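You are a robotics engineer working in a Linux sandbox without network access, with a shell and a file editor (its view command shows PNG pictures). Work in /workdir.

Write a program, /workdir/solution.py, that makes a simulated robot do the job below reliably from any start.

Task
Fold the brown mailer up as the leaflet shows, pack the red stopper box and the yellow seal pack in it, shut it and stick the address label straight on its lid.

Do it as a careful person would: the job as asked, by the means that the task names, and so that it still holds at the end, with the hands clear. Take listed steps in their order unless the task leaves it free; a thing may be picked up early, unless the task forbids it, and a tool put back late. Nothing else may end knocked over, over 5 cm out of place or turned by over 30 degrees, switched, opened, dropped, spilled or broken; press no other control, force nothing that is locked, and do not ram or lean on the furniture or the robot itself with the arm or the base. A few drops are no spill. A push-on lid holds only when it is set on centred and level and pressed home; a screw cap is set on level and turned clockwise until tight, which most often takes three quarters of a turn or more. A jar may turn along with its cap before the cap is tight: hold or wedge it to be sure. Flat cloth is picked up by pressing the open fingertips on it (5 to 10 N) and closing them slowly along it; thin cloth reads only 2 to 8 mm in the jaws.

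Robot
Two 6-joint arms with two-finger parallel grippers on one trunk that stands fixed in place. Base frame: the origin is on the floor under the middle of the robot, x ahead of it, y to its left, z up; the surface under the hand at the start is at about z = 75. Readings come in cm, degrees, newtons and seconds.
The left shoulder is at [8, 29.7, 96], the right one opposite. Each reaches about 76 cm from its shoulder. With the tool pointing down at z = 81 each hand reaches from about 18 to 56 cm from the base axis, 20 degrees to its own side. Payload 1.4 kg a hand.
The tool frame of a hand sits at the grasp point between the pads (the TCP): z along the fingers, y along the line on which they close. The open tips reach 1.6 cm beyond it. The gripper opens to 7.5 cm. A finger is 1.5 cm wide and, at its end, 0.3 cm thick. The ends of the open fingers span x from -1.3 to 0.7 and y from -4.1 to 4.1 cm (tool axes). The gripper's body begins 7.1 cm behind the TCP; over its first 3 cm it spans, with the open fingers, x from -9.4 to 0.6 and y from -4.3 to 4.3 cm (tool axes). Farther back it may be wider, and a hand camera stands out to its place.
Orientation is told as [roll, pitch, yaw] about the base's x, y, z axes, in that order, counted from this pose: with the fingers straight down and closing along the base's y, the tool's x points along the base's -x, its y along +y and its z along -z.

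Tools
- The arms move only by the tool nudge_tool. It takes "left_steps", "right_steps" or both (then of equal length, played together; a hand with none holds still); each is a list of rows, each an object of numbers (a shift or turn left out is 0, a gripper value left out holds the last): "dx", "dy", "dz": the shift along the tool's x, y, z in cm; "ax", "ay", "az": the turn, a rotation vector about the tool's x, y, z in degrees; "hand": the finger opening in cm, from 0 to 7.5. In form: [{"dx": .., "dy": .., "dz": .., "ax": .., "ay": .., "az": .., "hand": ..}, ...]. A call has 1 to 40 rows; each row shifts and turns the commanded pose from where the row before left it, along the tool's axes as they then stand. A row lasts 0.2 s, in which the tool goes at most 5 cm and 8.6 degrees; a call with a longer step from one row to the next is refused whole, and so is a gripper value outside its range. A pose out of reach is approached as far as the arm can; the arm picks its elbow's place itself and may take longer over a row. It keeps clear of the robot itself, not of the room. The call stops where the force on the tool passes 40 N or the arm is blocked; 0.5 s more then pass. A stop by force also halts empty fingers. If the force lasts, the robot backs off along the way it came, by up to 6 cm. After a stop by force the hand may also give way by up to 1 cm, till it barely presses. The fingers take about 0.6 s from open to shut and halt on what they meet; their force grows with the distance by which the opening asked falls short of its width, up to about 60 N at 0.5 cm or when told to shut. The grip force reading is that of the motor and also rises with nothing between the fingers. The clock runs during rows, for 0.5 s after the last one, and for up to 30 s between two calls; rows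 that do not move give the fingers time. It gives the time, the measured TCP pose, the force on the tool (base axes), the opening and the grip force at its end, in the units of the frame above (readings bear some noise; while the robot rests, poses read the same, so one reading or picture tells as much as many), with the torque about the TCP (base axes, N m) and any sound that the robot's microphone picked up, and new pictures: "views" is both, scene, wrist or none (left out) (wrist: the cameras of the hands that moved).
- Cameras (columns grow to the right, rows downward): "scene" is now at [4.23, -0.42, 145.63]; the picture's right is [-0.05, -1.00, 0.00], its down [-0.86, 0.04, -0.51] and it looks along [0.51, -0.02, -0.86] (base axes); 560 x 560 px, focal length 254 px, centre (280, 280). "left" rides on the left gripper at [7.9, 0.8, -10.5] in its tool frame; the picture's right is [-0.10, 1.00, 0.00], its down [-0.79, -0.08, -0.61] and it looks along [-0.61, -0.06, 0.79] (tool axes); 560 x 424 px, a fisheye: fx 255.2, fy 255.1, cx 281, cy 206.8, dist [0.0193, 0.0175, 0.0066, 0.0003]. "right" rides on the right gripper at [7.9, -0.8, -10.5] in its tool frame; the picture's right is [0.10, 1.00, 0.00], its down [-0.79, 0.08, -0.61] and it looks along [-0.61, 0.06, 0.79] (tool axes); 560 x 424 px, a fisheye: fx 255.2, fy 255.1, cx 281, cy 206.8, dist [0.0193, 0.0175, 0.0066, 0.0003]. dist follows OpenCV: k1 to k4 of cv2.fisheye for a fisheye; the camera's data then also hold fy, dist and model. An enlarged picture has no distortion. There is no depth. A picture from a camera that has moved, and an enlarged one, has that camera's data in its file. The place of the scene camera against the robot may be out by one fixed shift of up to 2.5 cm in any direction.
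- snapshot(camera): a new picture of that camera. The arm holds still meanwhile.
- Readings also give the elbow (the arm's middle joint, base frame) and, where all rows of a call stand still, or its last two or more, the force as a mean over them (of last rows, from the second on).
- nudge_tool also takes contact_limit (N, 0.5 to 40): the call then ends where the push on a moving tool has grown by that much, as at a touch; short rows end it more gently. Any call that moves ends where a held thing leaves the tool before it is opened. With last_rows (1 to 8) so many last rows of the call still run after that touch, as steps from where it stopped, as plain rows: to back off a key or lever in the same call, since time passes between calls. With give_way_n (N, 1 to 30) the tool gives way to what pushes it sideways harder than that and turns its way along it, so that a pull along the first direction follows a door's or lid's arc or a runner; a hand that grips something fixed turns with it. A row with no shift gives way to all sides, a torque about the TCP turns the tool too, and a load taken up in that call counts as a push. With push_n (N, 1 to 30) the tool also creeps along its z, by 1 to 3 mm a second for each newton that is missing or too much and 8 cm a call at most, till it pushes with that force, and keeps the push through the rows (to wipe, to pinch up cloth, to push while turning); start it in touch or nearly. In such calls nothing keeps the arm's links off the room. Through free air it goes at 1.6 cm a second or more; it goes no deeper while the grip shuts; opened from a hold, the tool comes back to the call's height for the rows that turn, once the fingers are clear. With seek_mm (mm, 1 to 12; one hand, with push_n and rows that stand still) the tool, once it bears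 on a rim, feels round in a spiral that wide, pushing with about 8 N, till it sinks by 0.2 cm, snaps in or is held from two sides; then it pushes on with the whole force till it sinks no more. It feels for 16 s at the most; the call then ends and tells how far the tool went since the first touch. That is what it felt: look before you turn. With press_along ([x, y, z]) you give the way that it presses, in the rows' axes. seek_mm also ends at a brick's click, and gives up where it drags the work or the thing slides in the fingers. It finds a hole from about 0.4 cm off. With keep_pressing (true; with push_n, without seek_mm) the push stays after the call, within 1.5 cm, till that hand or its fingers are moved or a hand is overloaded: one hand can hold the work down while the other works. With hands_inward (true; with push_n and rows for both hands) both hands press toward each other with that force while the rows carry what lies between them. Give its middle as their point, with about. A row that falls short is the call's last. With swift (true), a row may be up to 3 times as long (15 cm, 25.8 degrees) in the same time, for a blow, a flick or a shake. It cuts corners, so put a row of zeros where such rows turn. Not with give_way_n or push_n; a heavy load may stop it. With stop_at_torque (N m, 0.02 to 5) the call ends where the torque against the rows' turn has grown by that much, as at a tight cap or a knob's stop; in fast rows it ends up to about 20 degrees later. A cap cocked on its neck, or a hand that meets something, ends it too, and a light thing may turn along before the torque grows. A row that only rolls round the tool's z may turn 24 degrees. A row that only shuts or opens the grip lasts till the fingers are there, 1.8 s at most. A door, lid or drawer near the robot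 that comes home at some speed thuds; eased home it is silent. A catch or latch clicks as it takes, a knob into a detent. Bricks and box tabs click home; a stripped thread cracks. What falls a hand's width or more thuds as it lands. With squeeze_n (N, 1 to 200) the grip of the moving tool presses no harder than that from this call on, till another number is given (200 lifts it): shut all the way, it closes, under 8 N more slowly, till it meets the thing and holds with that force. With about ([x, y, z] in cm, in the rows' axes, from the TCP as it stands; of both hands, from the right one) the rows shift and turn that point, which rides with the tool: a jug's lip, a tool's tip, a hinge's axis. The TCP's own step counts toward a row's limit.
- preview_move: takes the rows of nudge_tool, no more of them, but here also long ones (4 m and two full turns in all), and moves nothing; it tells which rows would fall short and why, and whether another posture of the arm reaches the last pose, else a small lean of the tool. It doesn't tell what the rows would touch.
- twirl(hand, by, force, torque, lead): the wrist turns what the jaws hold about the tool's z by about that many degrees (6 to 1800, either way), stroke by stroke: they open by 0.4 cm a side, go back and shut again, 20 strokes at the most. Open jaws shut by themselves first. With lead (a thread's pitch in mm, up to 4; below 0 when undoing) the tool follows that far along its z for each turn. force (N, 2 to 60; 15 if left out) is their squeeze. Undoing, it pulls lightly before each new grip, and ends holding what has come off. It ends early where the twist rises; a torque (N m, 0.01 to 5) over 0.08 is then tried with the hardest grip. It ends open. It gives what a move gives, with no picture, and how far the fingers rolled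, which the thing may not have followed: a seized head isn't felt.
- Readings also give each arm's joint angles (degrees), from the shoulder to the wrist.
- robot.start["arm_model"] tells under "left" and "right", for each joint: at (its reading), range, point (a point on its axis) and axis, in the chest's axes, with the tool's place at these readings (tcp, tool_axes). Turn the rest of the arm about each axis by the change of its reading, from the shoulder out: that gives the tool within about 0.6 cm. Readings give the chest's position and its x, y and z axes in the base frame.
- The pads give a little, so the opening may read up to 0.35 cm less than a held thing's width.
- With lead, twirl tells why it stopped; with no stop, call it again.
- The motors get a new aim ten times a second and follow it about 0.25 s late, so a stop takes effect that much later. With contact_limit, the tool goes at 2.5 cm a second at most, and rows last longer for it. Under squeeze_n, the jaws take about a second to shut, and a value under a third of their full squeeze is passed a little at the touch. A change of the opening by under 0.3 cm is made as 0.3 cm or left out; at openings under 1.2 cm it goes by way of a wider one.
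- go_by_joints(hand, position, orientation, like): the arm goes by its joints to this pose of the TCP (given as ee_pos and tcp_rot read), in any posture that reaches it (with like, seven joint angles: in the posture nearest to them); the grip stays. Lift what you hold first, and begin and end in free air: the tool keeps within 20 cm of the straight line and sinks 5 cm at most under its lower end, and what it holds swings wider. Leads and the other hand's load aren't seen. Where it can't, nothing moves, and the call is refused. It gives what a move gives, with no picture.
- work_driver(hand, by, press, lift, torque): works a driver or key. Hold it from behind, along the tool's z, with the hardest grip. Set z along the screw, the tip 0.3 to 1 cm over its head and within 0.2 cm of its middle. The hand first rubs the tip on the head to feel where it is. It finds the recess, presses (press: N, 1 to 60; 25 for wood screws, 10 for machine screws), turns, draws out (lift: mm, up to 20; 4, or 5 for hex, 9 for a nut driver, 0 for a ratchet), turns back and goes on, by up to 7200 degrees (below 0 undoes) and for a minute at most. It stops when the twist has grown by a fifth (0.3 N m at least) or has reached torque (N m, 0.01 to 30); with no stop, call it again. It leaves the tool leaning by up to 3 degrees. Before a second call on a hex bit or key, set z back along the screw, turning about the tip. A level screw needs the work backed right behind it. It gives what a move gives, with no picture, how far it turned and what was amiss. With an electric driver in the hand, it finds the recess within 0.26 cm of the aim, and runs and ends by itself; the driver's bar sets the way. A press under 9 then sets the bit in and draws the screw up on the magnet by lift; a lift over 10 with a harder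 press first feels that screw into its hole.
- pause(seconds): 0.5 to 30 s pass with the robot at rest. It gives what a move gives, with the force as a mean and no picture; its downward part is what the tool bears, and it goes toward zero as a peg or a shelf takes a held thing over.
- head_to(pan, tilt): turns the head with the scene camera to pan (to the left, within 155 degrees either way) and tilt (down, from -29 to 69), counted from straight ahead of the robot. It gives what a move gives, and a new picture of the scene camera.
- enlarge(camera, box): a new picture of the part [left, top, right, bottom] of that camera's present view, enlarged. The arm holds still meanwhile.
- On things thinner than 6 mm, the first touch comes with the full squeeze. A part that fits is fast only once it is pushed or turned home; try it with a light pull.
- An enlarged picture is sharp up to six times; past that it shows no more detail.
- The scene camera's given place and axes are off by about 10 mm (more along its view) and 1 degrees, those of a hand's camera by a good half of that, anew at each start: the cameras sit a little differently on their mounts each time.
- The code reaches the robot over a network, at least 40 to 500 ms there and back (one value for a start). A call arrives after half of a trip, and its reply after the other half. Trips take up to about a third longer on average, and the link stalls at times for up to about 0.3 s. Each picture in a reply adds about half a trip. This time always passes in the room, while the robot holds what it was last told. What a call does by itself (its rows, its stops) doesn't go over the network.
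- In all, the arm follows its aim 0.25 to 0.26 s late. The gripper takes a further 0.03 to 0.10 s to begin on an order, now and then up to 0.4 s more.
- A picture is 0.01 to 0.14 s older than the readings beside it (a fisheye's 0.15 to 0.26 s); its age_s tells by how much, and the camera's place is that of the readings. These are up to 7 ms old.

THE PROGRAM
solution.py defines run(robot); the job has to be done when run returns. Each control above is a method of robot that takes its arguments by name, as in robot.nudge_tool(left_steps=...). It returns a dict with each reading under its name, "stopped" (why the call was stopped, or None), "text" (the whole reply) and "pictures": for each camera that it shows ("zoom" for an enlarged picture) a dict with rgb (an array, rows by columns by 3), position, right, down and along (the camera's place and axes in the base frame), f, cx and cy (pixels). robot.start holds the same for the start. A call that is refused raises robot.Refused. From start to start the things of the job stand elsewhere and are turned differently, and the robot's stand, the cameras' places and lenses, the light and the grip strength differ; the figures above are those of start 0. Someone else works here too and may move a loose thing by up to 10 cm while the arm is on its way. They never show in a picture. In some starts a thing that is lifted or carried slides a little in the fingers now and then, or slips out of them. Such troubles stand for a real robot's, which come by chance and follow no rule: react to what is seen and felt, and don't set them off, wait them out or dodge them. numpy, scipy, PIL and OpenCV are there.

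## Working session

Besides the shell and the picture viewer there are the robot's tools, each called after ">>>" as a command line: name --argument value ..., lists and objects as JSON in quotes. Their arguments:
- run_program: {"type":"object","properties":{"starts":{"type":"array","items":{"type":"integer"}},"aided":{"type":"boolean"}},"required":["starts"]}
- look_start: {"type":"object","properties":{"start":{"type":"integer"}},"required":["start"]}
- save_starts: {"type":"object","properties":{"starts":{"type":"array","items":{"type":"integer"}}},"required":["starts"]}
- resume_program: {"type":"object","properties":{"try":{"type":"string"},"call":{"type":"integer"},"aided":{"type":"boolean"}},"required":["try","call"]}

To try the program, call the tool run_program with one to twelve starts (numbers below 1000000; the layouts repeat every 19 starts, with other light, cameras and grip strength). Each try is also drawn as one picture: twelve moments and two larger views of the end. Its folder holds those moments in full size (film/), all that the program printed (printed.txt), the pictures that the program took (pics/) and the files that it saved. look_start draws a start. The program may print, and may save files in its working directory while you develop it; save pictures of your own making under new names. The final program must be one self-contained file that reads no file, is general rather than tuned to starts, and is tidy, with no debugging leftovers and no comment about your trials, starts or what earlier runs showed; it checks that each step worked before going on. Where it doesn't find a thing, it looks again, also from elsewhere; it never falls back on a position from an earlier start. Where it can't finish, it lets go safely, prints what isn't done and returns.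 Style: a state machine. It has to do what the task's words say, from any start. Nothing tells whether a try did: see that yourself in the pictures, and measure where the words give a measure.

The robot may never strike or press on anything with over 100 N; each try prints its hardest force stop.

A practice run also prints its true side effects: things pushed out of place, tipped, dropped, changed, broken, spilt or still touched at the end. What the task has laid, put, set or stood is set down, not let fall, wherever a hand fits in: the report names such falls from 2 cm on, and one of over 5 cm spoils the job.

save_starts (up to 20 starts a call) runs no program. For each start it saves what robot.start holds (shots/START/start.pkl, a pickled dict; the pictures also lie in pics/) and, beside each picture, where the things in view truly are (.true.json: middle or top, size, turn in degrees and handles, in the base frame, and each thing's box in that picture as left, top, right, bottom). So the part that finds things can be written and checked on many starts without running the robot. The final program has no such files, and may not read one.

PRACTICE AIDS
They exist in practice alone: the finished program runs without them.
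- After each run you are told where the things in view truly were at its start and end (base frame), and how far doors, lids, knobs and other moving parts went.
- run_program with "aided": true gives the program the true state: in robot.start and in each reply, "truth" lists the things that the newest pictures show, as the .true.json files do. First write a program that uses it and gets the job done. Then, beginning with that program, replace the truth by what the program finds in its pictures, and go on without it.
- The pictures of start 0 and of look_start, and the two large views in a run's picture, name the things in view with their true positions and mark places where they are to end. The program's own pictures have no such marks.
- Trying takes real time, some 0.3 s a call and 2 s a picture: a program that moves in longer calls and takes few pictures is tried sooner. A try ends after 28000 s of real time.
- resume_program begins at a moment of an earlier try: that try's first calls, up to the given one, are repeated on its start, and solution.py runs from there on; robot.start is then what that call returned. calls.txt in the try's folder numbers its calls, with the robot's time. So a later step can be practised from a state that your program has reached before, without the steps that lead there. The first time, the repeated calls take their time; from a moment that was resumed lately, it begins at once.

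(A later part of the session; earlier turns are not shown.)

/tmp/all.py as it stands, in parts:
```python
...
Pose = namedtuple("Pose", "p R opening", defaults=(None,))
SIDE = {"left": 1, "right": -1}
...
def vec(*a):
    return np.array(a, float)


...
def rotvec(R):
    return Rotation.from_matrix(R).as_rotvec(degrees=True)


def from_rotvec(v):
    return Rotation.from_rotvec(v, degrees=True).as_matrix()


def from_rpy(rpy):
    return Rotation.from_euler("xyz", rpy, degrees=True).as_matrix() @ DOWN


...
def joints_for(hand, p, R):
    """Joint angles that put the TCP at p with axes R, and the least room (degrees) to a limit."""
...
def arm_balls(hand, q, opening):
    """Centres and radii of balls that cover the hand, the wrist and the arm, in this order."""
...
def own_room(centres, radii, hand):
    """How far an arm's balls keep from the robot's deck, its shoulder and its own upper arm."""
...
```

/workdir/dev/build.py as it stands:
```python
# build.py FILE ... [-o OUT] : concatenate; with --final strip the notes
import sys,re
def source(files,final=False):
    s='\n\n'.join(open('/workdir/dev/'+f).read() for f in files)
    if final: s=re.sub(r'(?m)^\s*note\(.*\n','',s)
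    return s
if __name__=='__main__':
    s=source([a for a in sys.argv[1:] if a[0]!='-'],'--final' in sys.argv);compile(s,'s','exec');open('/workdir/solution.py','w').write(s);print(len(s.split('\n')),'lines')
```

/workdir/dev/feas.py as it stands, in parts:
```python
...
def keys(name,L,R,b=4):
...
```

```bash
cd /workdir/runs; awk '$1>=93 && $1<=104' 040_start23/log.txt | cut -c1-170; awk '$1>=116 && $1<=124' 040_start23/log.txt | cut -c1-170; grep 'calibrated\|stations' 040_start23/log.txt | cut -c1-120; echo; awk '$1>=119 && $1<=136' 040_start34/log.txt | cut -c1-170; cat /tmp/d2.py; cat /tmp/d1.py
```

```text
93    . l t203 tip [48.9,14.2,77.8] F [-3.1,-0.1,0.7] o 0.20
94    . l t204 tip [52.5,13.4,77.9] F [-5.2,1.6,1.6] o 0.20
95   T M [41.1,3.0,75.2] 0.0 0
95   look 0.88 [41.1,4.0,-0.6]
96    . r t210 tip [28.7,2.0,84.9] F [0.5,-1.7,0.1] o 7.50
97    . l t212 tip [53.2,13.6,77.3] F [6.7,-3.0,-1.6] o 0.20
98   !! stopped stopped in row 8 (right hand): the force on the tool passed its limit at 40 N (the readings are from after the stop); the commanded pose is now the measur
98    . r t214 tip [29.9,2.3,79.9] F [-0.4,0.5,0.2] o 7.50
98 TROUBLE stopped in row 8 (right hand): the force on the tool passed its limit at 40 N (the readings are from after the stop); the commanded pose is now the measured on
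99    . r t215 tip [29.9,2.3,79.9] F [-0.4,0.1,0.4] o 7.50
100    . r t215 tip [29.9,2.2,79.9] F [-0.7,0.1,-0.3] o 7.50
101   !! right hand out of reach, approached as far as the arm can row 2 (row 2: the arm would meet the robot's body; short by 0.5 cm and 0.0 degrees)
101    . r t216 tip [29.1,1.8,80.6] F [0.3,0.8,-0.5] o 7.50
102    . l t217 tip [55.7,12.6,78.7] F [3.9,-1.8,0.6] o 0.20
103    . l t218 tip [55.3,12.7,78.4] F [0.9,-0.6,0.1] o 2.20
104    . l t221 tip [53.0,13.1,85.2] F [5.1,-1.2,-0.7] o 2.20
116    . l t242 tip [54.4,12.9,77.9] F [3.8,-2.5,2.3] o 0.20
117    . l t243 tip [53.8,13.2,77.8] F [4.2,-1.6,0.8] o 0.20
118   T M [42.7,2.8,75.1] 0.0 0; bwall 1
118   look 0.85 [42.8,3.8,-0.1]
119    . r t248 tip [30.5,1.9,84.9] F [-0.6,-1.9,1.6] o 7.50
120    . l t250 tip [53.3,13.7,77.7] F [4.8,-2.2,-1.4] o 0.20
121   !! stopped stopped in row 11 (right hand): the force on the tool passed its limit at 40 N (the readings are from after the stop); the commanded pose is now the meas
121    . r t253 tip [31.8,2.2,79.9] F [0.0,1.0,-0.3] o 7.50
121 TROUBLE stopped in row 11 (right hand): the force on the tool passed its limit at 40 N (the readings are from after the stop); the commanded pose is now the measured 
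122    . r t254 tip [31.8,2.2,79.9] F [-1.3,0.7,2.3] o 7.50
123    . r t254 tip [31.8,2.2,79.9] F [-1.3,-0.3,1.5] o 7.50
124    . r t257 tip [28.6,0.3,86.9] F [0.9,1.7,-1.2] o 7.50
19 calibrated left [-0.5,-2.1,-2.1,-2.1,0.2,0.3] [-0.0,-0.0,-0.0] [2.3,-2.4,0.0] [-0.1,0.1,0.2,0.4,0.1,-0.1,-0.4,-0.1,-0
19 calibrated right [-2.9,1.4,1.4,1.4,-1.4,1.3] [0.0,0.0,0.0] [2.3,-2.4,0.0] [0.3,-0.2,-0.2,-0.2,-0.0,0.1,-0.0,0.2,0.2,-
25 stations [42.0,4.0,0.0] [34.0,1.0,0.0] [43.0,7.0,0.0] [35.0,2.0,0.0] [43.0,7.0,0.0]

119    . l t288 tip [49.8,18.0,77.9] F [1.0,-0.2,-0.3] o 4.00
120    . l t290 tip [49.9,18.0,77.8] F [0.9,-0.8,0.3] o 0.21
121   T M [40.6,6.8,75.2] 10.0 0; Lbear 90
121   look 0.85 [40.6,7.0,9.1]
122    . r t295 tip [28.9,3.3,84.9] F [0.4,1.1,-0.2] o 7.50
123    . l t297 tip [50.7,18.0,78.3] F [-3.1,1.2,1.3] o 0.20
124    . r t300 tip [34.6,4.4,79.6] F [-0.2,0.6,0.0] o 7.50
125    . l t302 tip [50.1,17.8,77.9] F [4.0,0.3,1.2] o 0.20
126    . l t303 tip [50.1,17.8,77.9] F [-1.6,0.5,1.3] o 0.20
127    . l t304 tip [50.1,17.9,77.9] F [1.8,0.5,-0.6] o 3.00
128    . l t306 tip [50.0,17.9,85.4] F [0.1,0.4,-2.3] o 3.00
129    . l t308 tip [44.4,9.7,76.8] F [-1.8,-0.3,1.3] o 0.00
130    . l t313 tip [44.2,10.0,75.4] F [-0.5,-0.5,20.1] o 0.00
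131   T M [41.4,6.8,75.6] 11.0 4; fwall 14; bwall 4; Lbear 92; Louter 1
131   look 0.74 [41.5,7.1,9.3] front wall 20
132    . r t318 tip [38.8,3.8,78.4] F [-8.8,-2.2,4.0] o 7.50
133   !! stopped stopped in row 19 (right hand): the force on the tool passed its limit at 41 N (the readings are from after the stop); the commanded pose is now the meas
133    . r t323 tip [38.6,3.9,78.1] F [-1.0,-0.3,3.0] o 7.50
133 TROUBLE stopped in row 19 (right hand): the force on the tool passed its limit at 41 N (the readings are from after the stop); the commanded pose is now the measured 
134    . r t324 tip [38.6,4.0,78.1] F [-1.3,0.3,4.3] o 7.50
135    . r t325 tip [38.6,4.0,78.1] F [-1.5,-0.8,5.1] o 7.50
136    . r t327 tip [35.5,0.8,83.8] F [-0.2,-0.6,-3.5] o 7.50
import sys;sys.argv=sys.argv[:1]
exec(open('/workdir/dev/rp.py').read().split("if __name__")[0])
L=pickle.load(open('/workdir/runs/039_start12/log.pkl','rb'))
n,k,r=L[46];p0=L[45][2]
pose=Pose(vec(22,-40,100),DOWN)
for i,w in enumerate(k['right_steps']):
    pose=Pose(pose.p+pose.R@vec(w['dx'],w['dy'],w['dz']),pose.R@from_rotvec(vec(w['ax'],w['ay'],w['az'])));q,room=joints_for('right',pose.p,pose.R)
    if i<20: print(i+1,np.round(pose.p),np.round(q),round(room,1))
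print(r['right_joint angles'],r['right_ee_pos'])
print(L[49][2]['right_joint angles'])
st=pickle.load(open('/workdir/shots/12/start.pkl','rb'));print([(j['range']) for j in st['arm_model']['right']['joints']] if 'joints' in st['arm_model']['right'] else st['arm_model']['right'])
import sys;sys.argv=sys.argv[:1]
exec(open('/workdir/dev/rp.py').read().split("if __name__")[0])
SHOW=()
J,L=survey('039_start8');R=J.room;print(J.stations,R.outline)
def why(needs):
    for n,(hand,poses,other) in enumerate(needs):
        ch=[(hand,p) for p in poses]+[(OTHER[hand],p) for p in other]
        js=[joints_for(h,*J.arms.as_read(h,p)[:2]) for h,p in ch];i=int(np.argmin([r for q,r in js]))
        print(n,hand,'joint %.1f'%js[i][1],'@',i,np.round(js[i][0]),'body %.1f'%min(own_room(*arm_balls(h,q,p.opening or 0),h) for (h,p),(q,r) in zip(ch,js)),'fixed %.1f'%min(R.clearance(*pose_balls(h,p)) for h,p in ch),
          'arms %.1f'%min(gap(pose_balls(hand,p),pose_balls(OTHER[hand],other[-1])) for p in poses) if other else '')
for pl in ((43,7,0),(44,6,0),(43,3,0),(42,8,0)):
    pl=vec(*pl);print(pl,R.takes(card_points(OPEN_BOX)[::3],pl,1.5));why(lid_needs(pl));print(' right side');why(right_side_needs(pl))
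def draw(J):
    room=J.room;V=J.eyes.overview;X,Y=np.meshgrid(np.arange(100,10,-.2),np.arange(62,-75,-.2),indexing='ij');im=V.sample(V.picture['rgb'],np.stack([X,Y,X*0+75],-1));px=lambda p:(int((62-p[1])/.2),int((100-p[0])/.2))
    cv2.rectangle(im,px(room.outline[0]),px(room.outline[2]),(0,255,0))
    for p in room.fixed[np.argsort(room.fixed[:,2])]: cv2.circle(im,px(p),1,(0,0,255) if p[2]<80 else (255,255,0) if p[2]<83 else (255,0,255),-1)
    cv2.imwrite('/tmp/a.png',im[...,::-1])
draw(J)
```

```bash
cd /workdir/dev; cat guard.py | head -80
```

```text
from fitg import parts,segd
from core import *
def feats(h,poses):
    A=parts(h,poses);n=len(poses);F={};s=SIDE[h]
    rep=lambda *a:np.tile(vec(*a),(n,1))
    B=dict(trunk=(rep(0,0,20),rep(0,0,140)),base=(rep(6,30*s,86),rep(6,30*s,96)),upper=A['upper'])
    t=np.linspace(0,1,5)[:,None,None]
    for a in A:
        if a=='upper': continue
        g=a.rstrip('12')
        def put(b,d): F[g,b]=np.minimum(F.get((g,b),1e9),d)
        for b in B:
            if not (a=='fore' and b=='upper'): put(b,segd(*A[a],*B[b]))
        p=A[a][0]+t*(A[a][1]-A[a][0]);dx=p[...,0]-13.5;dz=p[...,2]-84
        put('deck',(np.hypot(np.maximum(dx,0),np.maximum(dz,0))+np.minimum(np.maximum(dx,dz),0)).min(0))
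    return F
if __name__=='__main__':
    import pickle,re,collections
    ok=[];bad=[]
    for W,r in pickle.load(open('../runs/016_start9/prev.pkl','rb')):
        ms=re.findall(r'(left|right) hand would fall short: row (\d+)[^(]*\(row \d+: ([^;]*);',r)
        n=len(W['left']);first=min([int(m[1]) for m in ms]+[n+1])
        ok+=W['left'][max(7,first-6):first-1]
        if ms and 'body' in ms[0][2] and first>8: bad.append(W['left'][first-1])
    Fo,Fb=feats('left',ok),feats('left',bad)
    lo={k:np.percentile(Fo[k],.3) for k in Fo};m=np.array([Fb[k]-lo[k] for k in Fo]);K=list(Fo);c=collections.Counter(m.argmin(0))
    for i,n in c.most_common(): print(K[i],n,'least ok %.1f'%lo[K[i]],np.round(np.percentile(m[i][m.argmin(0)==i],[0,25,50,75,100]),1))
    un=np.where(m.min(0)>2.5)[0];print(len(un))
    for i in un[:14]: print(np.round(bad[i][0]),np.round(to_rpy(bad[i][1])),np.round(joints_for('left',*bad[i])[0]))
LIM={('f','deck'):4.3,('b','deck'):6.3,('cam','deck'):4.5,('w','deck'):4.8,('link','deck'):7,('fore','deck'):9,('motor','deck'):7,('cam','base'):8,('f','base'):9.3,('b','base'):9.3,('w','base'):9.3,('link','base'):10,('cam','upper'):6.2,('f','upper'):8,('w','upper'):8,('b','upper'):8,('motor','upper'):9.5,('link','upper'):9.2}
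def body_room(h,p,R):
    F=feats(h,[(p,R)]);k=min(LIM,key=lambda k:F[k][0]-LIM[k]);return F[k][0]-LIM[k],k
RAD=dict(upper=3.5,fore=3.5,link=3.8,motor=3,cam=2.3,f=1,w=1,b=1.3)
def arm_room(L,R,ol=7.5,orr=7.5):
    A,B=parts('left',[L],ol),parts('right',[R],orr);ka,kb=list(A),list(B)
    a=np.array([A[k][:,0] for k in ka]);b=np.array([B[k][:,0] for k in kb]);i,j=np.meshgrid(range(len(ka)),range(len(kb)),indexing='ij');i,j=i.ravel(),j.ravel()
    r=np.array([RAD[k.rstrip('12')] for k in ka]);d=segd(a[i,0],a[i,1],b[j,0],b[j,1])-r[i]-r[j];m=d.argmin();return d[m],(ka[i[m]],kb[j[m]])
```

```bash
cd /workdir/dev; rm -f /tmp/a.png; ls ../runs/040_start23 ../runs/040_start23/film; cat > /tmp/s2.py <<'E'
import pickle,numpy as np,cv2,sys
ims=[]
for s,c in ((23,95),(23,118),(34,131),(32,101)):
    L=pickle.load(open('/workdir/runs/040_start%d/log.pkl'%s,'rb'))
    n,a,r=L[c-1]; print(n,a)
    ims.append(r['pictures']['zoom']['rgb'])
    H=[r for n,a,r in L if n=='head_to']
    ims.append(H[1]['pictures']['scene']['rgb'])
ims=[cv2.resize(i,(480,480)) for i in ims]
cv2.imwrite('/tmp/a.png',np.vstack([np.hstack(ims[:4]),np.hstack(ims[4:])])[...,::-1])
E
python /tmp/s2.py
```

```text
../runs/040_start23:
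calls.txt
film
film.png
log.pkl
log.txt
pics
printed.txt
solution.py
states.pkl

../runs/040_start23/film:
00_0s.png
01_12s.png
02_43s.png
03_53s.png
04_75s.png
05_98s.png
06_122s.png
07_147s.png
08_178s.png
09_215s.png
10_253s.png
11_294s.png
enlarge {'camera': 'scene', 'box': [192, 167, 356, 331]}
enlarge {'camera': 'scene', 'box': [192, 167, 356, 331]}
enlarge {'camera': 'scene', 'box': [172, 157, 346, 331]}
enlarge {'camera': 'scene', 'box': [154, 155, 356, 357]}
```

View /tmp/a.png

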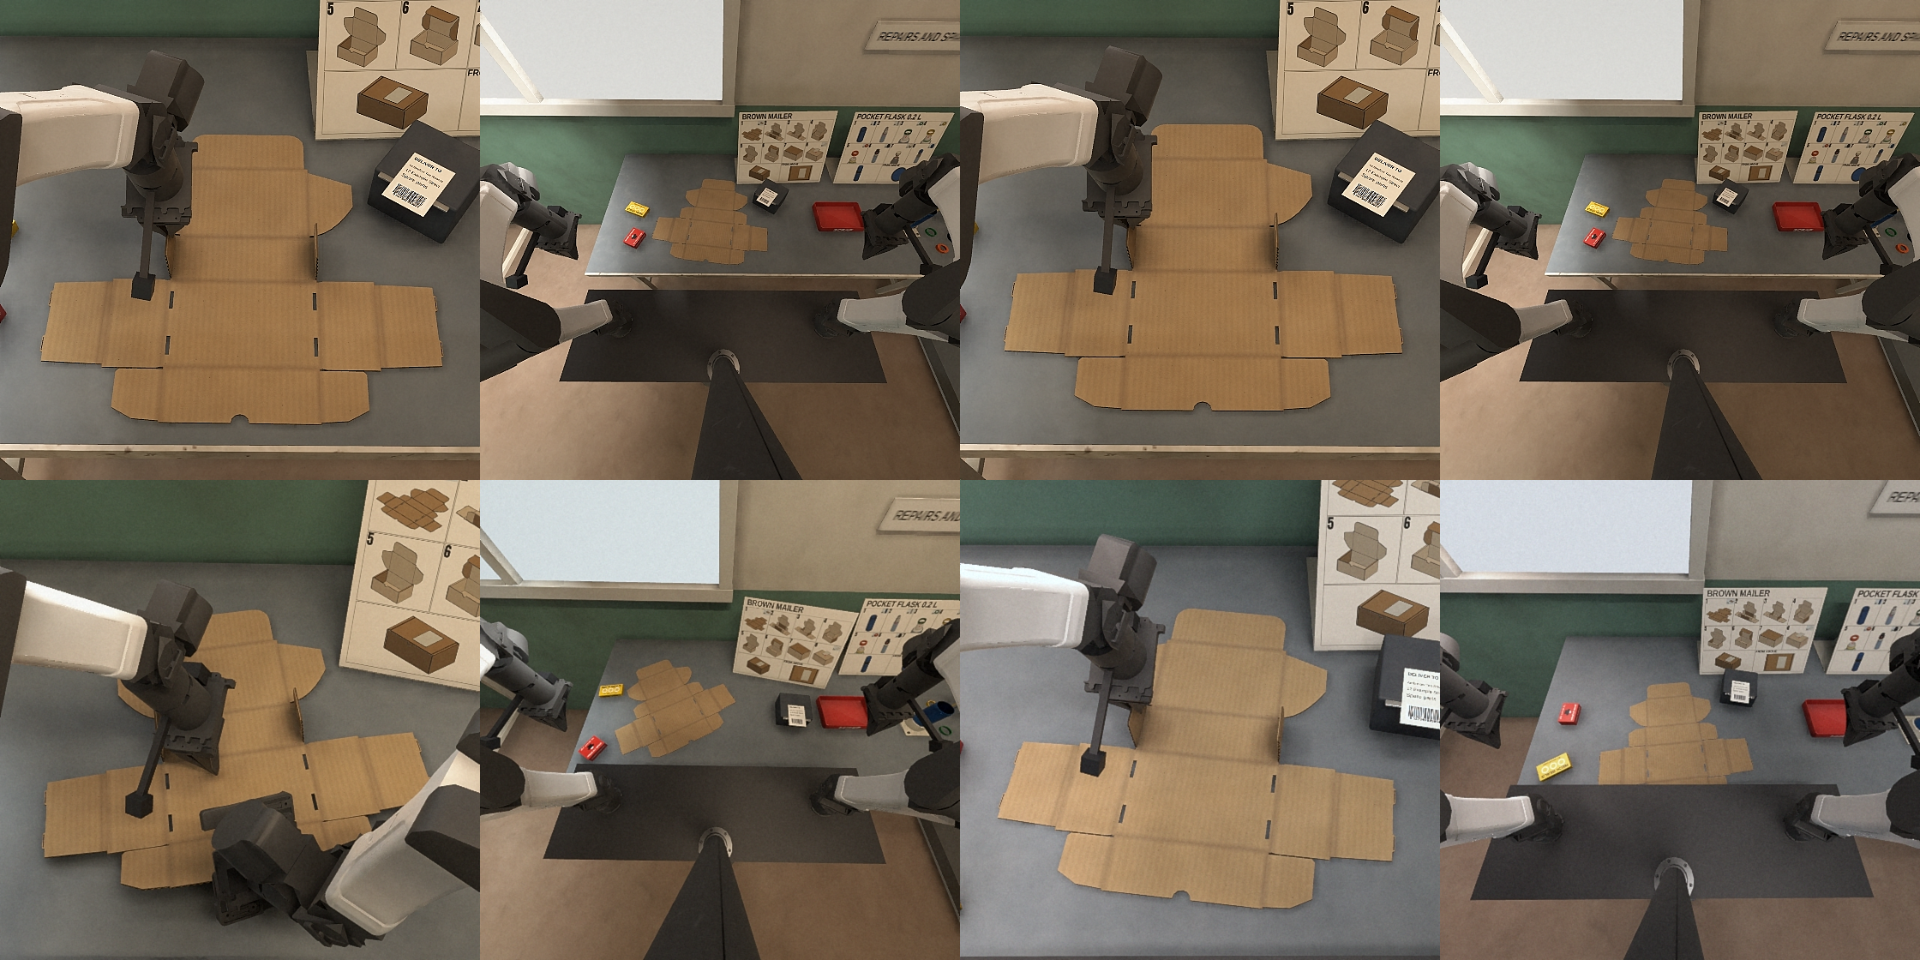

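```bash
cd /workdir/dev; cat > /tmp/d3.py <<'E'
import sys;ARG=sys.argv[1:];sys.argv=sys.argv[:1]
exec(open('/workdir/dev/rp.py').read().split("if __name__")[0])
np.set_printoptions(suppress=True,precision=1,linewidth=200)
for a in ARG:
    run,h,*cs=a.split(':')
    L=pickle.load(open('/workdir/runs/%s/log.pkl'%run,'rb'))
    for c in cs:
        r=L[int(c)-1][2];p,R=vec(*r[h+'_ee_pos']),from_rpy(r[h+'_tcp_rot']);q,room=joints_for(h,p,R);c_,rad=arm_balls(h,q,r[h+'_opening'])
        i=(c_[:,2]-rad).argmin()
        print(run,c,'p',p,'q',np.array(r[h+'_joint angles']),'own %.1f'%own_room(c_,rad,h),'low',c_[i],rad[i],i,len(rad),'F',r[h+'_ft_force'],r[h+'_moment'])
E
python /tmp/d3.py 040_start23:right:96:98:119:121:144:146 040_start32:right:102:121 040_start34:right:102:104:122:124:132:133; grep -n "raise_front_wall 1" -A28 ../runs/040_start19/log.txt | grep -v item | cut -c1-150
```

```text
040_start23 96 p [27.6  1.4 85.9] q [ 72.5  14.1   0.  138.2 -15.7 122.  -40. ] own 1.9 low [25.8  1.8 82.2] 0.5 0 87 F [0.5, -1.7, 0.1] [-0.01, 0.06, 0.05]
040_start23 98 p [28.9  1.6 80.9] q [ 70.7  26.1   0.  139.3 -30.  121.  -42.2] own 1.0 low [27.1  2.  77.2] 0.5 0 87 F [-0.4, 0.5, 0.2] [0.03, 0.02, -0.04]
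040_start23 119 p [29.4  1.2 85.9] q [ 69.2  14.6   0.  137.9 -17.6 119.1 -43.7] own 3.2 low [27.6  1.7 82.2] 0.5 0 87 F [-0.6, -1.9, 1.6] [-0.01, 0.05, 0.04]
040_start23 121 p [30.7  1.5 80.9] q [ 67.2  26.8   0.  139.  -32.2 117.6 -47.1] own 2.6 low [28.9  1.8 77.2] 0.5 0 87 F [0.0, 1.0, -0.3] [-0.03, 0.05, 0.01]
040_start23 144 p [28.5  1.6 85.8] q [ 70.8  14.6   0.  138.3 -18.  119.9 -42.9] own 2.4 low [26.7  2.  82.2] 0.5 0 87 F [0.7, 0.3, 1.6] [0.0, 0.08, 0.04]
040_start23 146 p [29.9  1.5 81. ] q [ 68.4  26.2   0.  140.2 -32.8 118.  -46.9] own 1.8 low [28.2  1.8 77.3] 0.5 0 87 F [-0.8, 1.2, -0.8] [0.0, -0.01, 0.0]
040_start32 102 p [27.4  3.2 86. ] q [ 74.7  22.    0.  120.5   7.8 128.4 -25.6] own 2.3 low [25.5  3.7 82.4] 0.5 0 87 F [0.4, -1.3, -0.4] [0.0, -0.01, 0.03]
040_start32 121 p [27.   4.1 86.3] q [ 75.8  23.    0.  118.5   8.9 129.3 -24.8] own 2.1 low [25.1  4.7 82.7] 0.5 0 87 F [-0.2, -0.1, -0.1] [-0.01, -0.01, 0.01]
040_start34 102 p [27.2  3.  85.8] q [ 70.6  12.7   0.  139.6 -19.  112.  -45.3] own 2.0 low [25.2  3.2 82.2] 0.5 0 87 F [-0.2, -1.5, 0.8] [-0.01, 0.05, 0.03]
040_start34 104 p [27.7  3.  83.9] q [ 70.   17.    0.  140.3 -24.3 111.8 -45.9] own 0.8 low [25.7  3.3 80.4] 0.5 0 87 F [-0.2, -0.2, 1.4] [-0.02, 0.0, -0.02]
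040_start34 122 p [28.   2.5 86. ] q [ 69.1  11.9   0.  140.3 -19.6 111.  -46.6] own 2.6 low [25.9  2.7 82.4] 0.5 0 87 F [0.4, 1.1, -0.2] [-0.01, -0.01, -0.05]
040_start34 124 p [33.7  3.6 80.6] q [ 60.8  29.    0.  134.9 -33.5 105.2 -53.2] own 5.4 low [31.7  3.9 77. ] 0.5 0 87 F [-0.2, 0.6, 0.0] [0.0, 0.0, -0.03]
040_start34 132 p [38.   3.  79.6] q [ 52.4  31.8   0.  123.8 -17.8  95.3 -58.7] own 10.1 low [35.6  2.9 76.3] 0.5 0 87 F [-8.8, -2.2, 4.0] [-0.1, 0.23, 0.05]
040_start34 133 p [37.9  3.2 79.3] q [ 52.5  32.6   0.  120.2 -11.7  94.7 -58.3] own 10.2 low [35.4  3.  76.1] 0.5 0 87 F [-1.0, -0.3, 3.0] [-0.04, 0.04, -0.01]
80:66 == raise_front_wall 1 t 167.50
81-67   look 0.85 [40.0,8.4,-17.0] front wall 1
84-70    . l t176 tip [53.0,14.5,83.9] F [-3.4,2.4,-0.9] o 3.99
85-71   T Rbear 93
86-71   look 0.86 [40.0,8.4,-17.0]
87-72    . l t178 tip [53.3,14.3,78.0] F [0.4,0.6,0.3] o 3.99
88-73    . l t179 tip [53.3,14.3,77.8] F [-0.1,-0.6,-0.5] o 0.21
89-74    . l t180 tip [53.2,14.2,77.8] F [-3.9,0.9,0.1] o 0.21
90-75    . l t181 tip [53.2,14.3,77.9] F [1.5,-0.5,0.9] o 0.21
91-76   T M [42.1,5.4,75.2] -3.0 0; Rbear 92
92-76   look 0.89 [42.0,5.4,-1.8]
93-77    . r t187 tip [29.5,3.8,84.8] F [0.2,3.4,0.2] o 7.50
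94-78    . l t189 tip [54.1,14.3,78.6] F [-6.4,2.3,0.5] o 0.21
95-79    . r t192 tip [35.1,3.6,79.4] F [-0.9,-1.2,-0.7] o 7.50
96-80    . l t193 tip [53.5,14.2,77.9] F [4.0,-0.6,1.5] o 0.21
97-81    . l t194 tip [53.5,14.3,77.9] F [-0.5,-0.3,0.6] o 0.21
98-82    . l t195 tip [53.5,14.3,77.9] F [-0.4,0.0,-0.1] o 3.00
99-83    . l t197 tip [53.3,14.3,85.5] F [0.6,0.1,-0.3] o 3.00
100-84    . l t200 tip [46.3,7.9,76.9] F [-3.0,1.8,1.1] o 0.00
101-85    . l t204 tip [46.1,8.1,75.3] F [-0.1,0.3,19.1] o 0.00
102-86   T M [42.9,5.2,75.6] -2.0 4; fwall 15; bwall 4; Lbear 91; Louter 1
103-86   look 0.72 [42.9,5.3,-0.9] front wall 21
104-87    . r t209 tip [42.3,3.0,81.4] F [-5.6,-1.4,3.6] o 7.50
105-88    . r t216 tip [43.5,2.9,79.2] F [-8.7,0.6,20.5] o 7.44
106-89    . r t221 tip [38.1,-4.9,88.8] F [-0.3,-0.1,-0.1] o 7.50
107-90    . l t224 tip [46.0,8.2,85.7] F [3.3,-0.8,-0.4] o 0.00
108-91    . l t228 tip [22.5,40.1,98.4] F [0.3,0.0,0.8] o 0.00
```

```bash
cd /workdir/dev; rm -f /tmp/a.png; python - <<'E'
import cv2,numpy as np
a=cv2.imread('../runs/040_start23/film/09_215s.png');b=cv2.imread('../runs/040_start23/film/10_253s.png');print(a.shape)
cv2.imwrite('/tmp/a.png',np.hstack([a,b]))
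E
python /tmp/d3.py 040_start23:left:94:97:117:120 040_start19:left:75:78; python /tmp/d3.py 040_start19:right:77:79; grep "^9[6-8] \|^12[01] " ../runs/040_start23/calls.txt | cut -c1-300
```

```text
(400, 640, 3)
040_start23 94 p [52.  13.3 79.4] q [21.  50.5  0.  74.6 37.9 97.9 18.1] own 19.1 low [52.3 13.1 78.3] 0.5 27 87 F [-5.2, 1.6, 1.6] [-0.03, -0.07, -0.03]
040_start23 97 p [53.  13.5 78.9] q [19.4 69.6  0.  38.5 66.8 94.7 17.6] own 15.8 low [53.  13.3 77.7] 0.5 27 87 F [6.7, -3.0, -1.6] [0.05, -0.1, 0.1]
040_start23 117 p [53.2 13.1 79.3] q [20.7 51.4  0.  73.4 36.1 98.  17.9] own 19.2 low [53.5 12.9 78.2] 0.5 27 87 F [4.2, -1.6, 0.8] [-0.06, 0.1, 0.04]
040_start23 120 p [53.1 13.7 79.3] q [19.1 68.6  0.  39.7 66.3 94.6 17.5] own 15.9 low [53.1 13.5 78.1] 0.5 27 87 F [4.8, -2.2, -1.4] [0.07, -0.16, 0.04]
040_start19 75 p [52.6 14.3 79.3] q [19.5 45.3  0.  85.7 25.  96.7 16.2] own 18.4 low [53.  14.5 78.2] 0.5 0 87 F [1.5, -0.5, 0.9] [-0.01, 0.02, -0.16]
040_start19 78 p [53.8 14.3 80.1] q [18.2 57.8  0.  58.6 50.6 94.2 16.3] own 19.3 low [53.9 14.1 78.9] 0.5 27 87 F [-6.4, 2.3, 0.5] [0.01, -0.26, -0.09]
040_start19 77 p [28.5  3.3 85.8] q [ 72.1  19.3   0.  126.6  -2.9 123.  -34.8] own 3.1 low [26.5  3.7 82.3] 0.5 0 87 F [0.2, 3.4, 0.2] [-0.02, -0.01, -0.02]
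040_start19 79 p [34.1  3.1 80.5] q [ 63.5  31.7   0.  125.2 -17.9 117.6 -42.8] own 5.8 low [32.1  3.5 76.9] 0.5 0 87 F [-0.9, -1.2, -0.7] [0.0, 0.0, -0.03]
96 210.0 s nudge_tool
97 211.6 s nudge_tool
98 213.7 s nudge_tool
120 249.9 s nudge_tool
121 252.6 s nudge_tool
```

View /tmp/a.png

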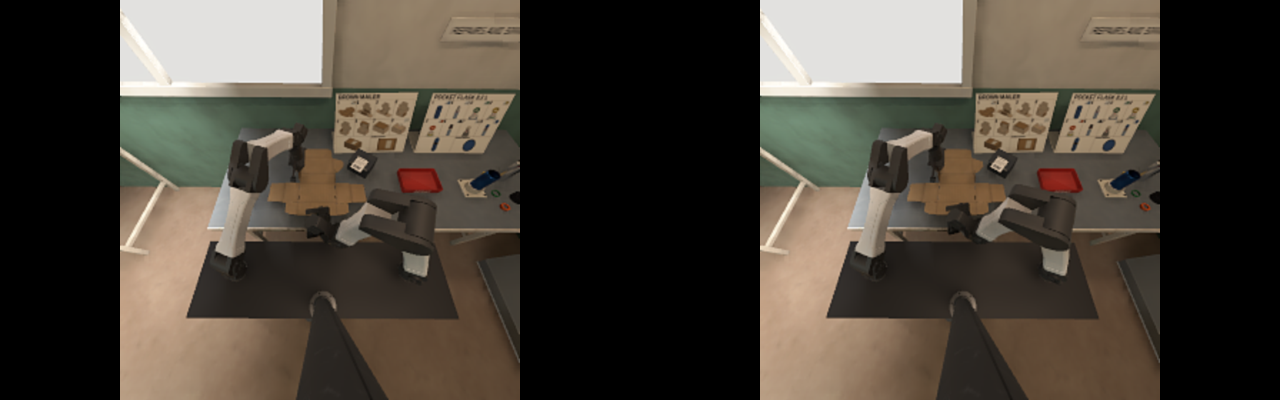

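```bash
cd /workdir/dev; python /tmp/d3.py 040_start23:left:96:97:98:99:100:101:102:121:122:146 | cut -c1-200; python - <<'E'
import pickle,numpy as np
L=pickle.load(open('/workdir/runs/040_start23/log.pkl','rb'))
for c in (97,98):
    n,k,r=L[c-1]
    for key,v in k.items():
        print(key,[[round(x,2) for x in w.values()] for w in v])
print(L[97][2].keys())
E
```

```text
040_start23 96 p [52.  13.3 79.5] q [21.  50.4  0.  74.6 37.9 97.9 18. ] own 19.1 low [52.3 13.1 78.3] 0.5 27 87 F [-1.0, 1.0, 2.1] [-0.02, 0.04, -0.02]
040_start23 97 p [53.  13.5 78.9] q [19.4 69.6  0.  38.5 66.8 94.7 17.6] own 15.8 low [53.  13.3 77.7] 0.5 27 87 F [6.7, -3.0, -1.6] [0.05, -0.1, 0.1]
040_start23 98 p [55.4 12.6 80.3] q [19.5 69.   0.  36.3 63.6 94.9 17.7] own 16.9 low [55.5 12.4 79.1] 0.5 27 87 F [4.6, -1.2, 0.3] [0.02, -0.14, -0.03]
040_start23 99 p [55.4 12.6 80.3] q [19.5 69.   0.  36.5 63.5 94.9 17.7] own 17.0 low [55.5 12.4 79.1] 0.5 27 87 F [4.9, -1.8, 0.6] [0.02, -0.11, 0.03]
040_start23 100 p [55.4 12.6 80.3] q [19.5 69.   0.  36.5 63.5 94.9 17.7] own 17.0 low [55.5 12.4 79.1] 0.5 27 87 F [4.8, -1.9, 0.6] [0.01, -0.14, -0.01]
040_start23 101 p [55.4 12.6 80.2] q [19.5 69.   0.  36.5 63.4 94.9 17.7] own 17.0 low [55.5 12.4 79. ] 0.5 27 87 F [5.0, -1.6, 0.2] [0.01, -0.2, -0.01]
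040_start23 102 p [55.4 12.6 80.2] q [19.5 69.1  0.  36.3 63.6 94.9 17.7] own 17.0 low [55.5 12.4 79. ] 0.5 27 87 F [3.9, -1.8, 0.6] [0.0, -0.15, -0.04]
040_start23 121 p [55.3 12.8 80.1] q [19.2 69.3  0.  36.2 64.1 94.6 17.7] own 16.8 low [55.4 12.6 78.9] 0.5 27 87 F [2.7, -1.2, 3.5] [-0.05, -0.26, 0.0]
040_start23 122 p [55.3 12.8 80.2] q [19.2 69.3  0.  36.2 64.1 94.5 17.6] own 16.8 low [55.4 12.6 78.9] 0.5 27 87 F [4.8, -1.1, 1.8] [0.0, -0.17, -0.02]
040_start23 146 p [53.8 13.  80.5] q [19.6 63.7  0.  46.2 60.3 94.8 17.8] own 17.3 low [53.9 12.8 79.3] 0.5 27 87 F [0.9, -0.3, 0.3] [0.01, -0.14, 0.01]
left_steps [[-0.24, 0.0, 0.0, 0.03, 3.01, 0.0], [-0.24, 0.0, -0.01, 0.03, 3.01, 0.0], [-0.24, 0.0, -0.02, 0.03, 3.01, 0.0], [-0.23, 0.0, -0.03, 0.03, 3.01, 0.0]]
right_steps [[0.3, 0.48, 0.66, 0.02, 0.01, -0.01, 7.5], [0.3, 0.48, 0.66, 0.02, 0.01, -0.01, 7.5], [0.29, 0.48, 0.66, 0.02, 0.01, -0.01, 7.5], [0.29, 0.48, 0.66, 0.02, 0.01, -0.01, 7.5], [0.29, 0.48, 0.66, 0.02, 0.01, -0.01, 7.5], [0.29, 0.48, 0.66, 0.02, 0.01, -0.01, 7.5], [0.29, 0.48, 0.66, 0.02, 0.01, -0.01, 7.5], [0.25, -0.56, 0.56, 0.06, 0.05, -0.06, 7.5], [0.25, -0.56, 0.56, 0.06, 0.05, -0.06, 7.5], [0.25, -0.56, 0.57, 0.06, 0.05, -0.06, 7.5], [0.22, -0.82, 0.49, 0.06, 0.05, -0.07, 7.5], [0.22, -0.82, 0.49, 0.06, 0.05, -0.07, 7.5]]
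dict_keys(['stopped', 'time', 'left_ee_pos', 'left_tcp_rot', 'left_ft_force', 'left_moment', 'left_opening', 'left_grasp_force', 'left_joint angles', 'left_elbow', 'right_ee_pos', 'right_tcp_rot', 'right_ft_force', 'right_moment', 'right_opening', 'right_grasp_force', 'right_joint angles', 'right_elbow', 'chest position', 'chest axes', 'head pan, tilt', "left joints allow a turn about the tool's z of", "right joints allow a turn about the tool's z of", '3.11 times; it has an f, cx and cy of its own', 'taken', '3.46 times; it has an f, cx and cy of its own', '8.75 times; it has an f, cx and cy of its own', '8.48 times; it has an f, cx and cy of its own', '7.78 times; it has an f, cx and cy of its own', 'left_mean force', 'right_mean force', '3.37 times; it has an f, cx and cy of its own', '3.26 times; it has an f, cx and cy of its own', '3.41 times; it has an f, cx and cy of its own', 'stops so far', 'stopped in row 8 (right hand)', 'truth', 'pictures'])
```

```bash
cd /workdir/dev; cat > /tmp/d4.py <<'E'
import sys;ARG=sys.argv[1:];sys.argv=sys.argv[:1]
exec(open('/workdir/dev/rp.py').read().split("if __name__")[0])
np.set_printoptions(suppress=True,precision=1,linewidth=200)
run,a,b=ARG[0],int(ARG[1]),int(ARG[2])
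L=pickle.load(open('/workdir/runs/%s/log.pkl'%run,'rb'));S=pickle.load(open('/workdir/runs/%s/states.pkl'%run,'rb'))
c0=max(c for c in S if c<=a);told={h:Pose(*p) for h,p in S[c0][1]['told'].items()}
for c in range(c0,b):
    n,k,r=L[c]
    for h in SIDE:
        for w in k.get(h+'_steps',[]):
            p=told[h];told[h]=Pose(p.p+p.R@vec(w['dx'],w['dy'],w['dz']),p.R@from_rotvec(vec(w['ax'],w['ay'],w['az'])))
    if c+1>=a and n=='nudge_tool':
        for h in SIDE:
            p,R=vec(*r[h+'_ee_pos']),from_rpy(r[h+'_tcp_rot'])
            if h+'_steps' in k or r['stopped']: print(c+1,h[0],'told',told[h].p,'off',p-told[h].p,'rot',rotvec(R@told[h].R.T),'F',vec(*r[h+'_ft_force']),'q',joints_for(h,*told[h][:2])[0],'STOP' if r['stopped'] else '')
    if r['stopped']: told={h:Pose(vec(*r[h+'_ee_pos']),from_rpy(r[h+'_tcp_rot'])) for h in SIDE}
E
python /tmp/d4.py 040_start23 91 99;python /tmp/d4.py 040_start23 117 121; python /tmp/d4.py 040_start19 74 80;  python /tmp/d4.py 040_start34 120 133
```

```text
91 l told [44.4 11.3 79.1] off [ 0.3 -0.1  0.3] rot [-0.1  0.2 -0.1] F [ 0.4 -0.1  0.5] q [ 27.8  38.3  97.4  28.  101.1  25.1] 
92 l told [44.4 11.3 79.1] off [0.3 0.  0.3] rot [-0.2  0.1 -0.1] F [1.  0.1 0.9] q [ 27.8  38.3  97.4  28.  101.1  25.1] 
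93 l told [48.4 14.4 79.1] off [-0.  -0.2  0.2] rot [-0.8  0.3 -0.3] F [-3.1 -0.1  0.7] q [21.6 42.5 90.  30.2 98.7 19. ] 
94 l told [52.4 13.5 79.1] off [-0.4 -0.2  0.3] rot [-0.3  0.5 -0.4] F [-5.2  1.6  1.6] q [20.8 51.1 74.2 37.3 98.3 18.1] 
96 r told [27.6  1.5 85.7] off [-0.  -0.2  0.1] rot [ 0.3  0.2 -0.5] F [ 0.5 -1.7  0.1] q [ 72.6  14.6 138.1 -16.3 121.9 -40.6] 
97 l told [53.3 13.5 79.4] off [-0.3 -0.  -0.5] rot [ 0.9  0.8 -0.3] F [ 6.7 -3.  -1.6] q [19.1 68.3 39.9 65.7 94.2 17.7] 
98 l told [53.3 13.5 79.4] off [ 2.1 -0.9  0.9] rot [-0.9 -4.9 -0.2] F [ 4.6 -1.2  0.3] q [19.1 68.3 39.9 65.7 94.2 17.7] STOP
98 r told [33.5  1.5 80.3] off [-4.7  0.1  0.6] rot [ 0.4  0.1 -0.1] F [-0.4  0.5  0.2] q [ 62.8  29.9 135.6 -32.8 115.5 -48.8] STOP
99 r told [28.9  1.6 80.9] off [ 0.  0. -0.] rot [ 0.   0.  -0.2] F [-0.4  0.1  0.4] q [ 70.7  26.1 139.4 -30.1 120.9 -42.4] 
117 l told [52.4 13.5 79.1] off [ 0.8 -0.4  0.2] rot [-0.8 -1.6 -0.3] F [ 4.2 -1.6  0.8] q [20.8 51.1 74.2 37.3 98.3 18.1] 
119 r told [29.3  1.2 85.7] off [0.1 0.  0.2] rot [ 0.2  0.3 -0.1] F [-0.6 -1.9  1.6] q [ 69.4  15.  138.2 -18.3 119.5 -43.8] 
120 l told [53.3 13.5 79.7] off [-0.2  0.1 -0.5] rot [ 0.7  0.4 -0.1] F [ 4.8 -2.2 -1.4] q [19.  68.3 39.2 66.4 94.1 17.6] 
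121 l told [53.3 13.5 79.7] off [ 2.  -0.7  0.4] rot [-1.  -4.2 -0. ] F [ 2.7 -1.2  3.5] q [19.  68.3 39.2 66.4 94.1 17.6] STOP
121 r told [35.2  1.2 80.3] off [-4.5  0.3  0.6] rot [-0.1 -0.1  1.3] F [ 0.   1.  -0.3] q [ 60.   30.7 134.5 -33.6 113.1 -51.4] STOP
74 l told [52.7 14.6 79.1] off [-0.1 -0.2  0.2] rot [-0.6  0.1 -0.8] F [-3.9  0.9  0.1] q [18.8 45.8 85.3 24.7 93.8  8.5] 
75 l told [52.5 14.5 79.1] off [ 0.1 -0.2  0.2] rot [-0.6 -0.3 -0.9] F [ 1.5 -0.5  0.9] q [19.5 45.6 85.5 25.4 97.6 17. ] 
77 r told [28.4  3.3 85.7] off [ 0.1 -0.   0.1] rot [ 0.2  0.2 -0.3] F [0.2 3.4 0.2] q [ 72.2  19.5 126.8  -3.2 123.  -35.1] 
78 l told [53.4 14.5 79.6] off [ 0.4 -0.2  0.5] rot [-0.4 -1.1 -0.4] F [-6.4  2.3  0.5] q [18.2 58.4 58.6 51.2 94.3 16.6] 
79 r told [34.3  3.1 80.3] off [-0.2 -0.   0.2] rot [ 0.  -0.  -0.2] F [-0.9 -1.2 -0.7] q [ 63.1  32.1 125.1 -18.4 117.2 -43.3] 
80 l told [52.5 14.5 79.1] off [ 0.4 -0.2  0.3] rot [-1.  -0.5 -0. ] F [ 4.  -0.6  1.5] q [19.5 45.6 85.6 25.4 97.6 17. ] 
120 l told [49.3 17.8 79.1] off [-0.   0.   0.1] rot [-0.2 -0.1 -0.1] F [ 0.9 -0.8  0.3] q [ 17.3  38.7  97.8  22.  101.3  27.5] 
122 r told [27.8  2.5 85.7] off [ 0.1 -0.1  0.2] rot [ 0.3  0.1 -0.3] F [ 0.4  1.1 -0.2] q [ 69.4  12.4 140.4 -20.1 111.1 -46.8] 
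123 l told [50.2 18.  79.6] off [ 0.1 -0.   0.3] rot [ 0.6 -0.9  0.1] F [-3.1  1.2  1.3] q [14.7 48.3 77.6 43.1 95.3 26.6] 
124 r told [33.7  3.4 80.3] off [0.  0.2 0.3] rot [ 0.2 -0.3 -0.2] F [-0.2  0.6  0. ] q [ 60.6  29.4 135.  -33.7 104.8 -53.3] 
125 l told [49.3 17.8 79.1] off [ 0.2 -0.1  0.2] rot [-0.6 -0.4  0.4] F [4.  0.3 1.2] q [ 17.3  38.7  97.8  22.  101.3  27.5] 
126 l told [49.5 17.7 79.3] off [-0.  0. -0.] rot [-0.1 -0.1  0. ] F [-1.6  0.5  1.3] q [ 17.2  38.5  97.5  22.  101.   27.9] 
127 l told [49.5 17.7 79.3] off [-0.  0.  0.] rot [-0.1 -0.1  0.1] F [ 1.8  0.5 -0.6] q [ 17.2  38.5  97.5  22.  101.   27.9] 
128 l told [49.5 17.7 87.3] off [-0.1  0.  -0.5] rot [0.1 0.5 0.1] F [ 0.1  0.4 -2.3] q [ 17.2  31.2  89.7  37.2 101.   27.9] 
129 l told [43.8 10.3 78. ] off [ 0.2 -0.1  0.3] rot [ 0.4 -0.5  0.6] F [-1.8 -0.3  1.3] q [21.4 40.2 98.8 24.  77.4 11.8] 
130 l told [38.6 14.  71.5] off [ 5.3 -3.5  5.4] rot [ -8.8 -10.5   0.7] F [-0.5 -0.5 20.1] q [ 21.3  47.7 102.5  25.9  82.1  10.4] 
132 r told [41.6  3.6 82.3] off [-3.6 -0.6 -2.7] rot [-3.5  7.7  3.5] F [-8.8 -2.2  4. ] q [ 50.9  32.3 121.8 -23.9  99.4 -60.1] 
133 l told [38.6 14.  71.5] off [ 6.1 -4.   5.7] rot [-10.4 -12.2   0.7] F [0.5 0.4 1.8] q [ 21.3  47.7 102.5  25.9  82.1  10.4] STOP
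133 r told [39.  -1.4 73.1] off [-1.1  4.6  6.2] rot [ 7.3 -1.2  3.4] F [-1.  -0.3  3. ] q [ 48.8  41.8 121.2 -15.8  97.5 -60.8] STOP
```

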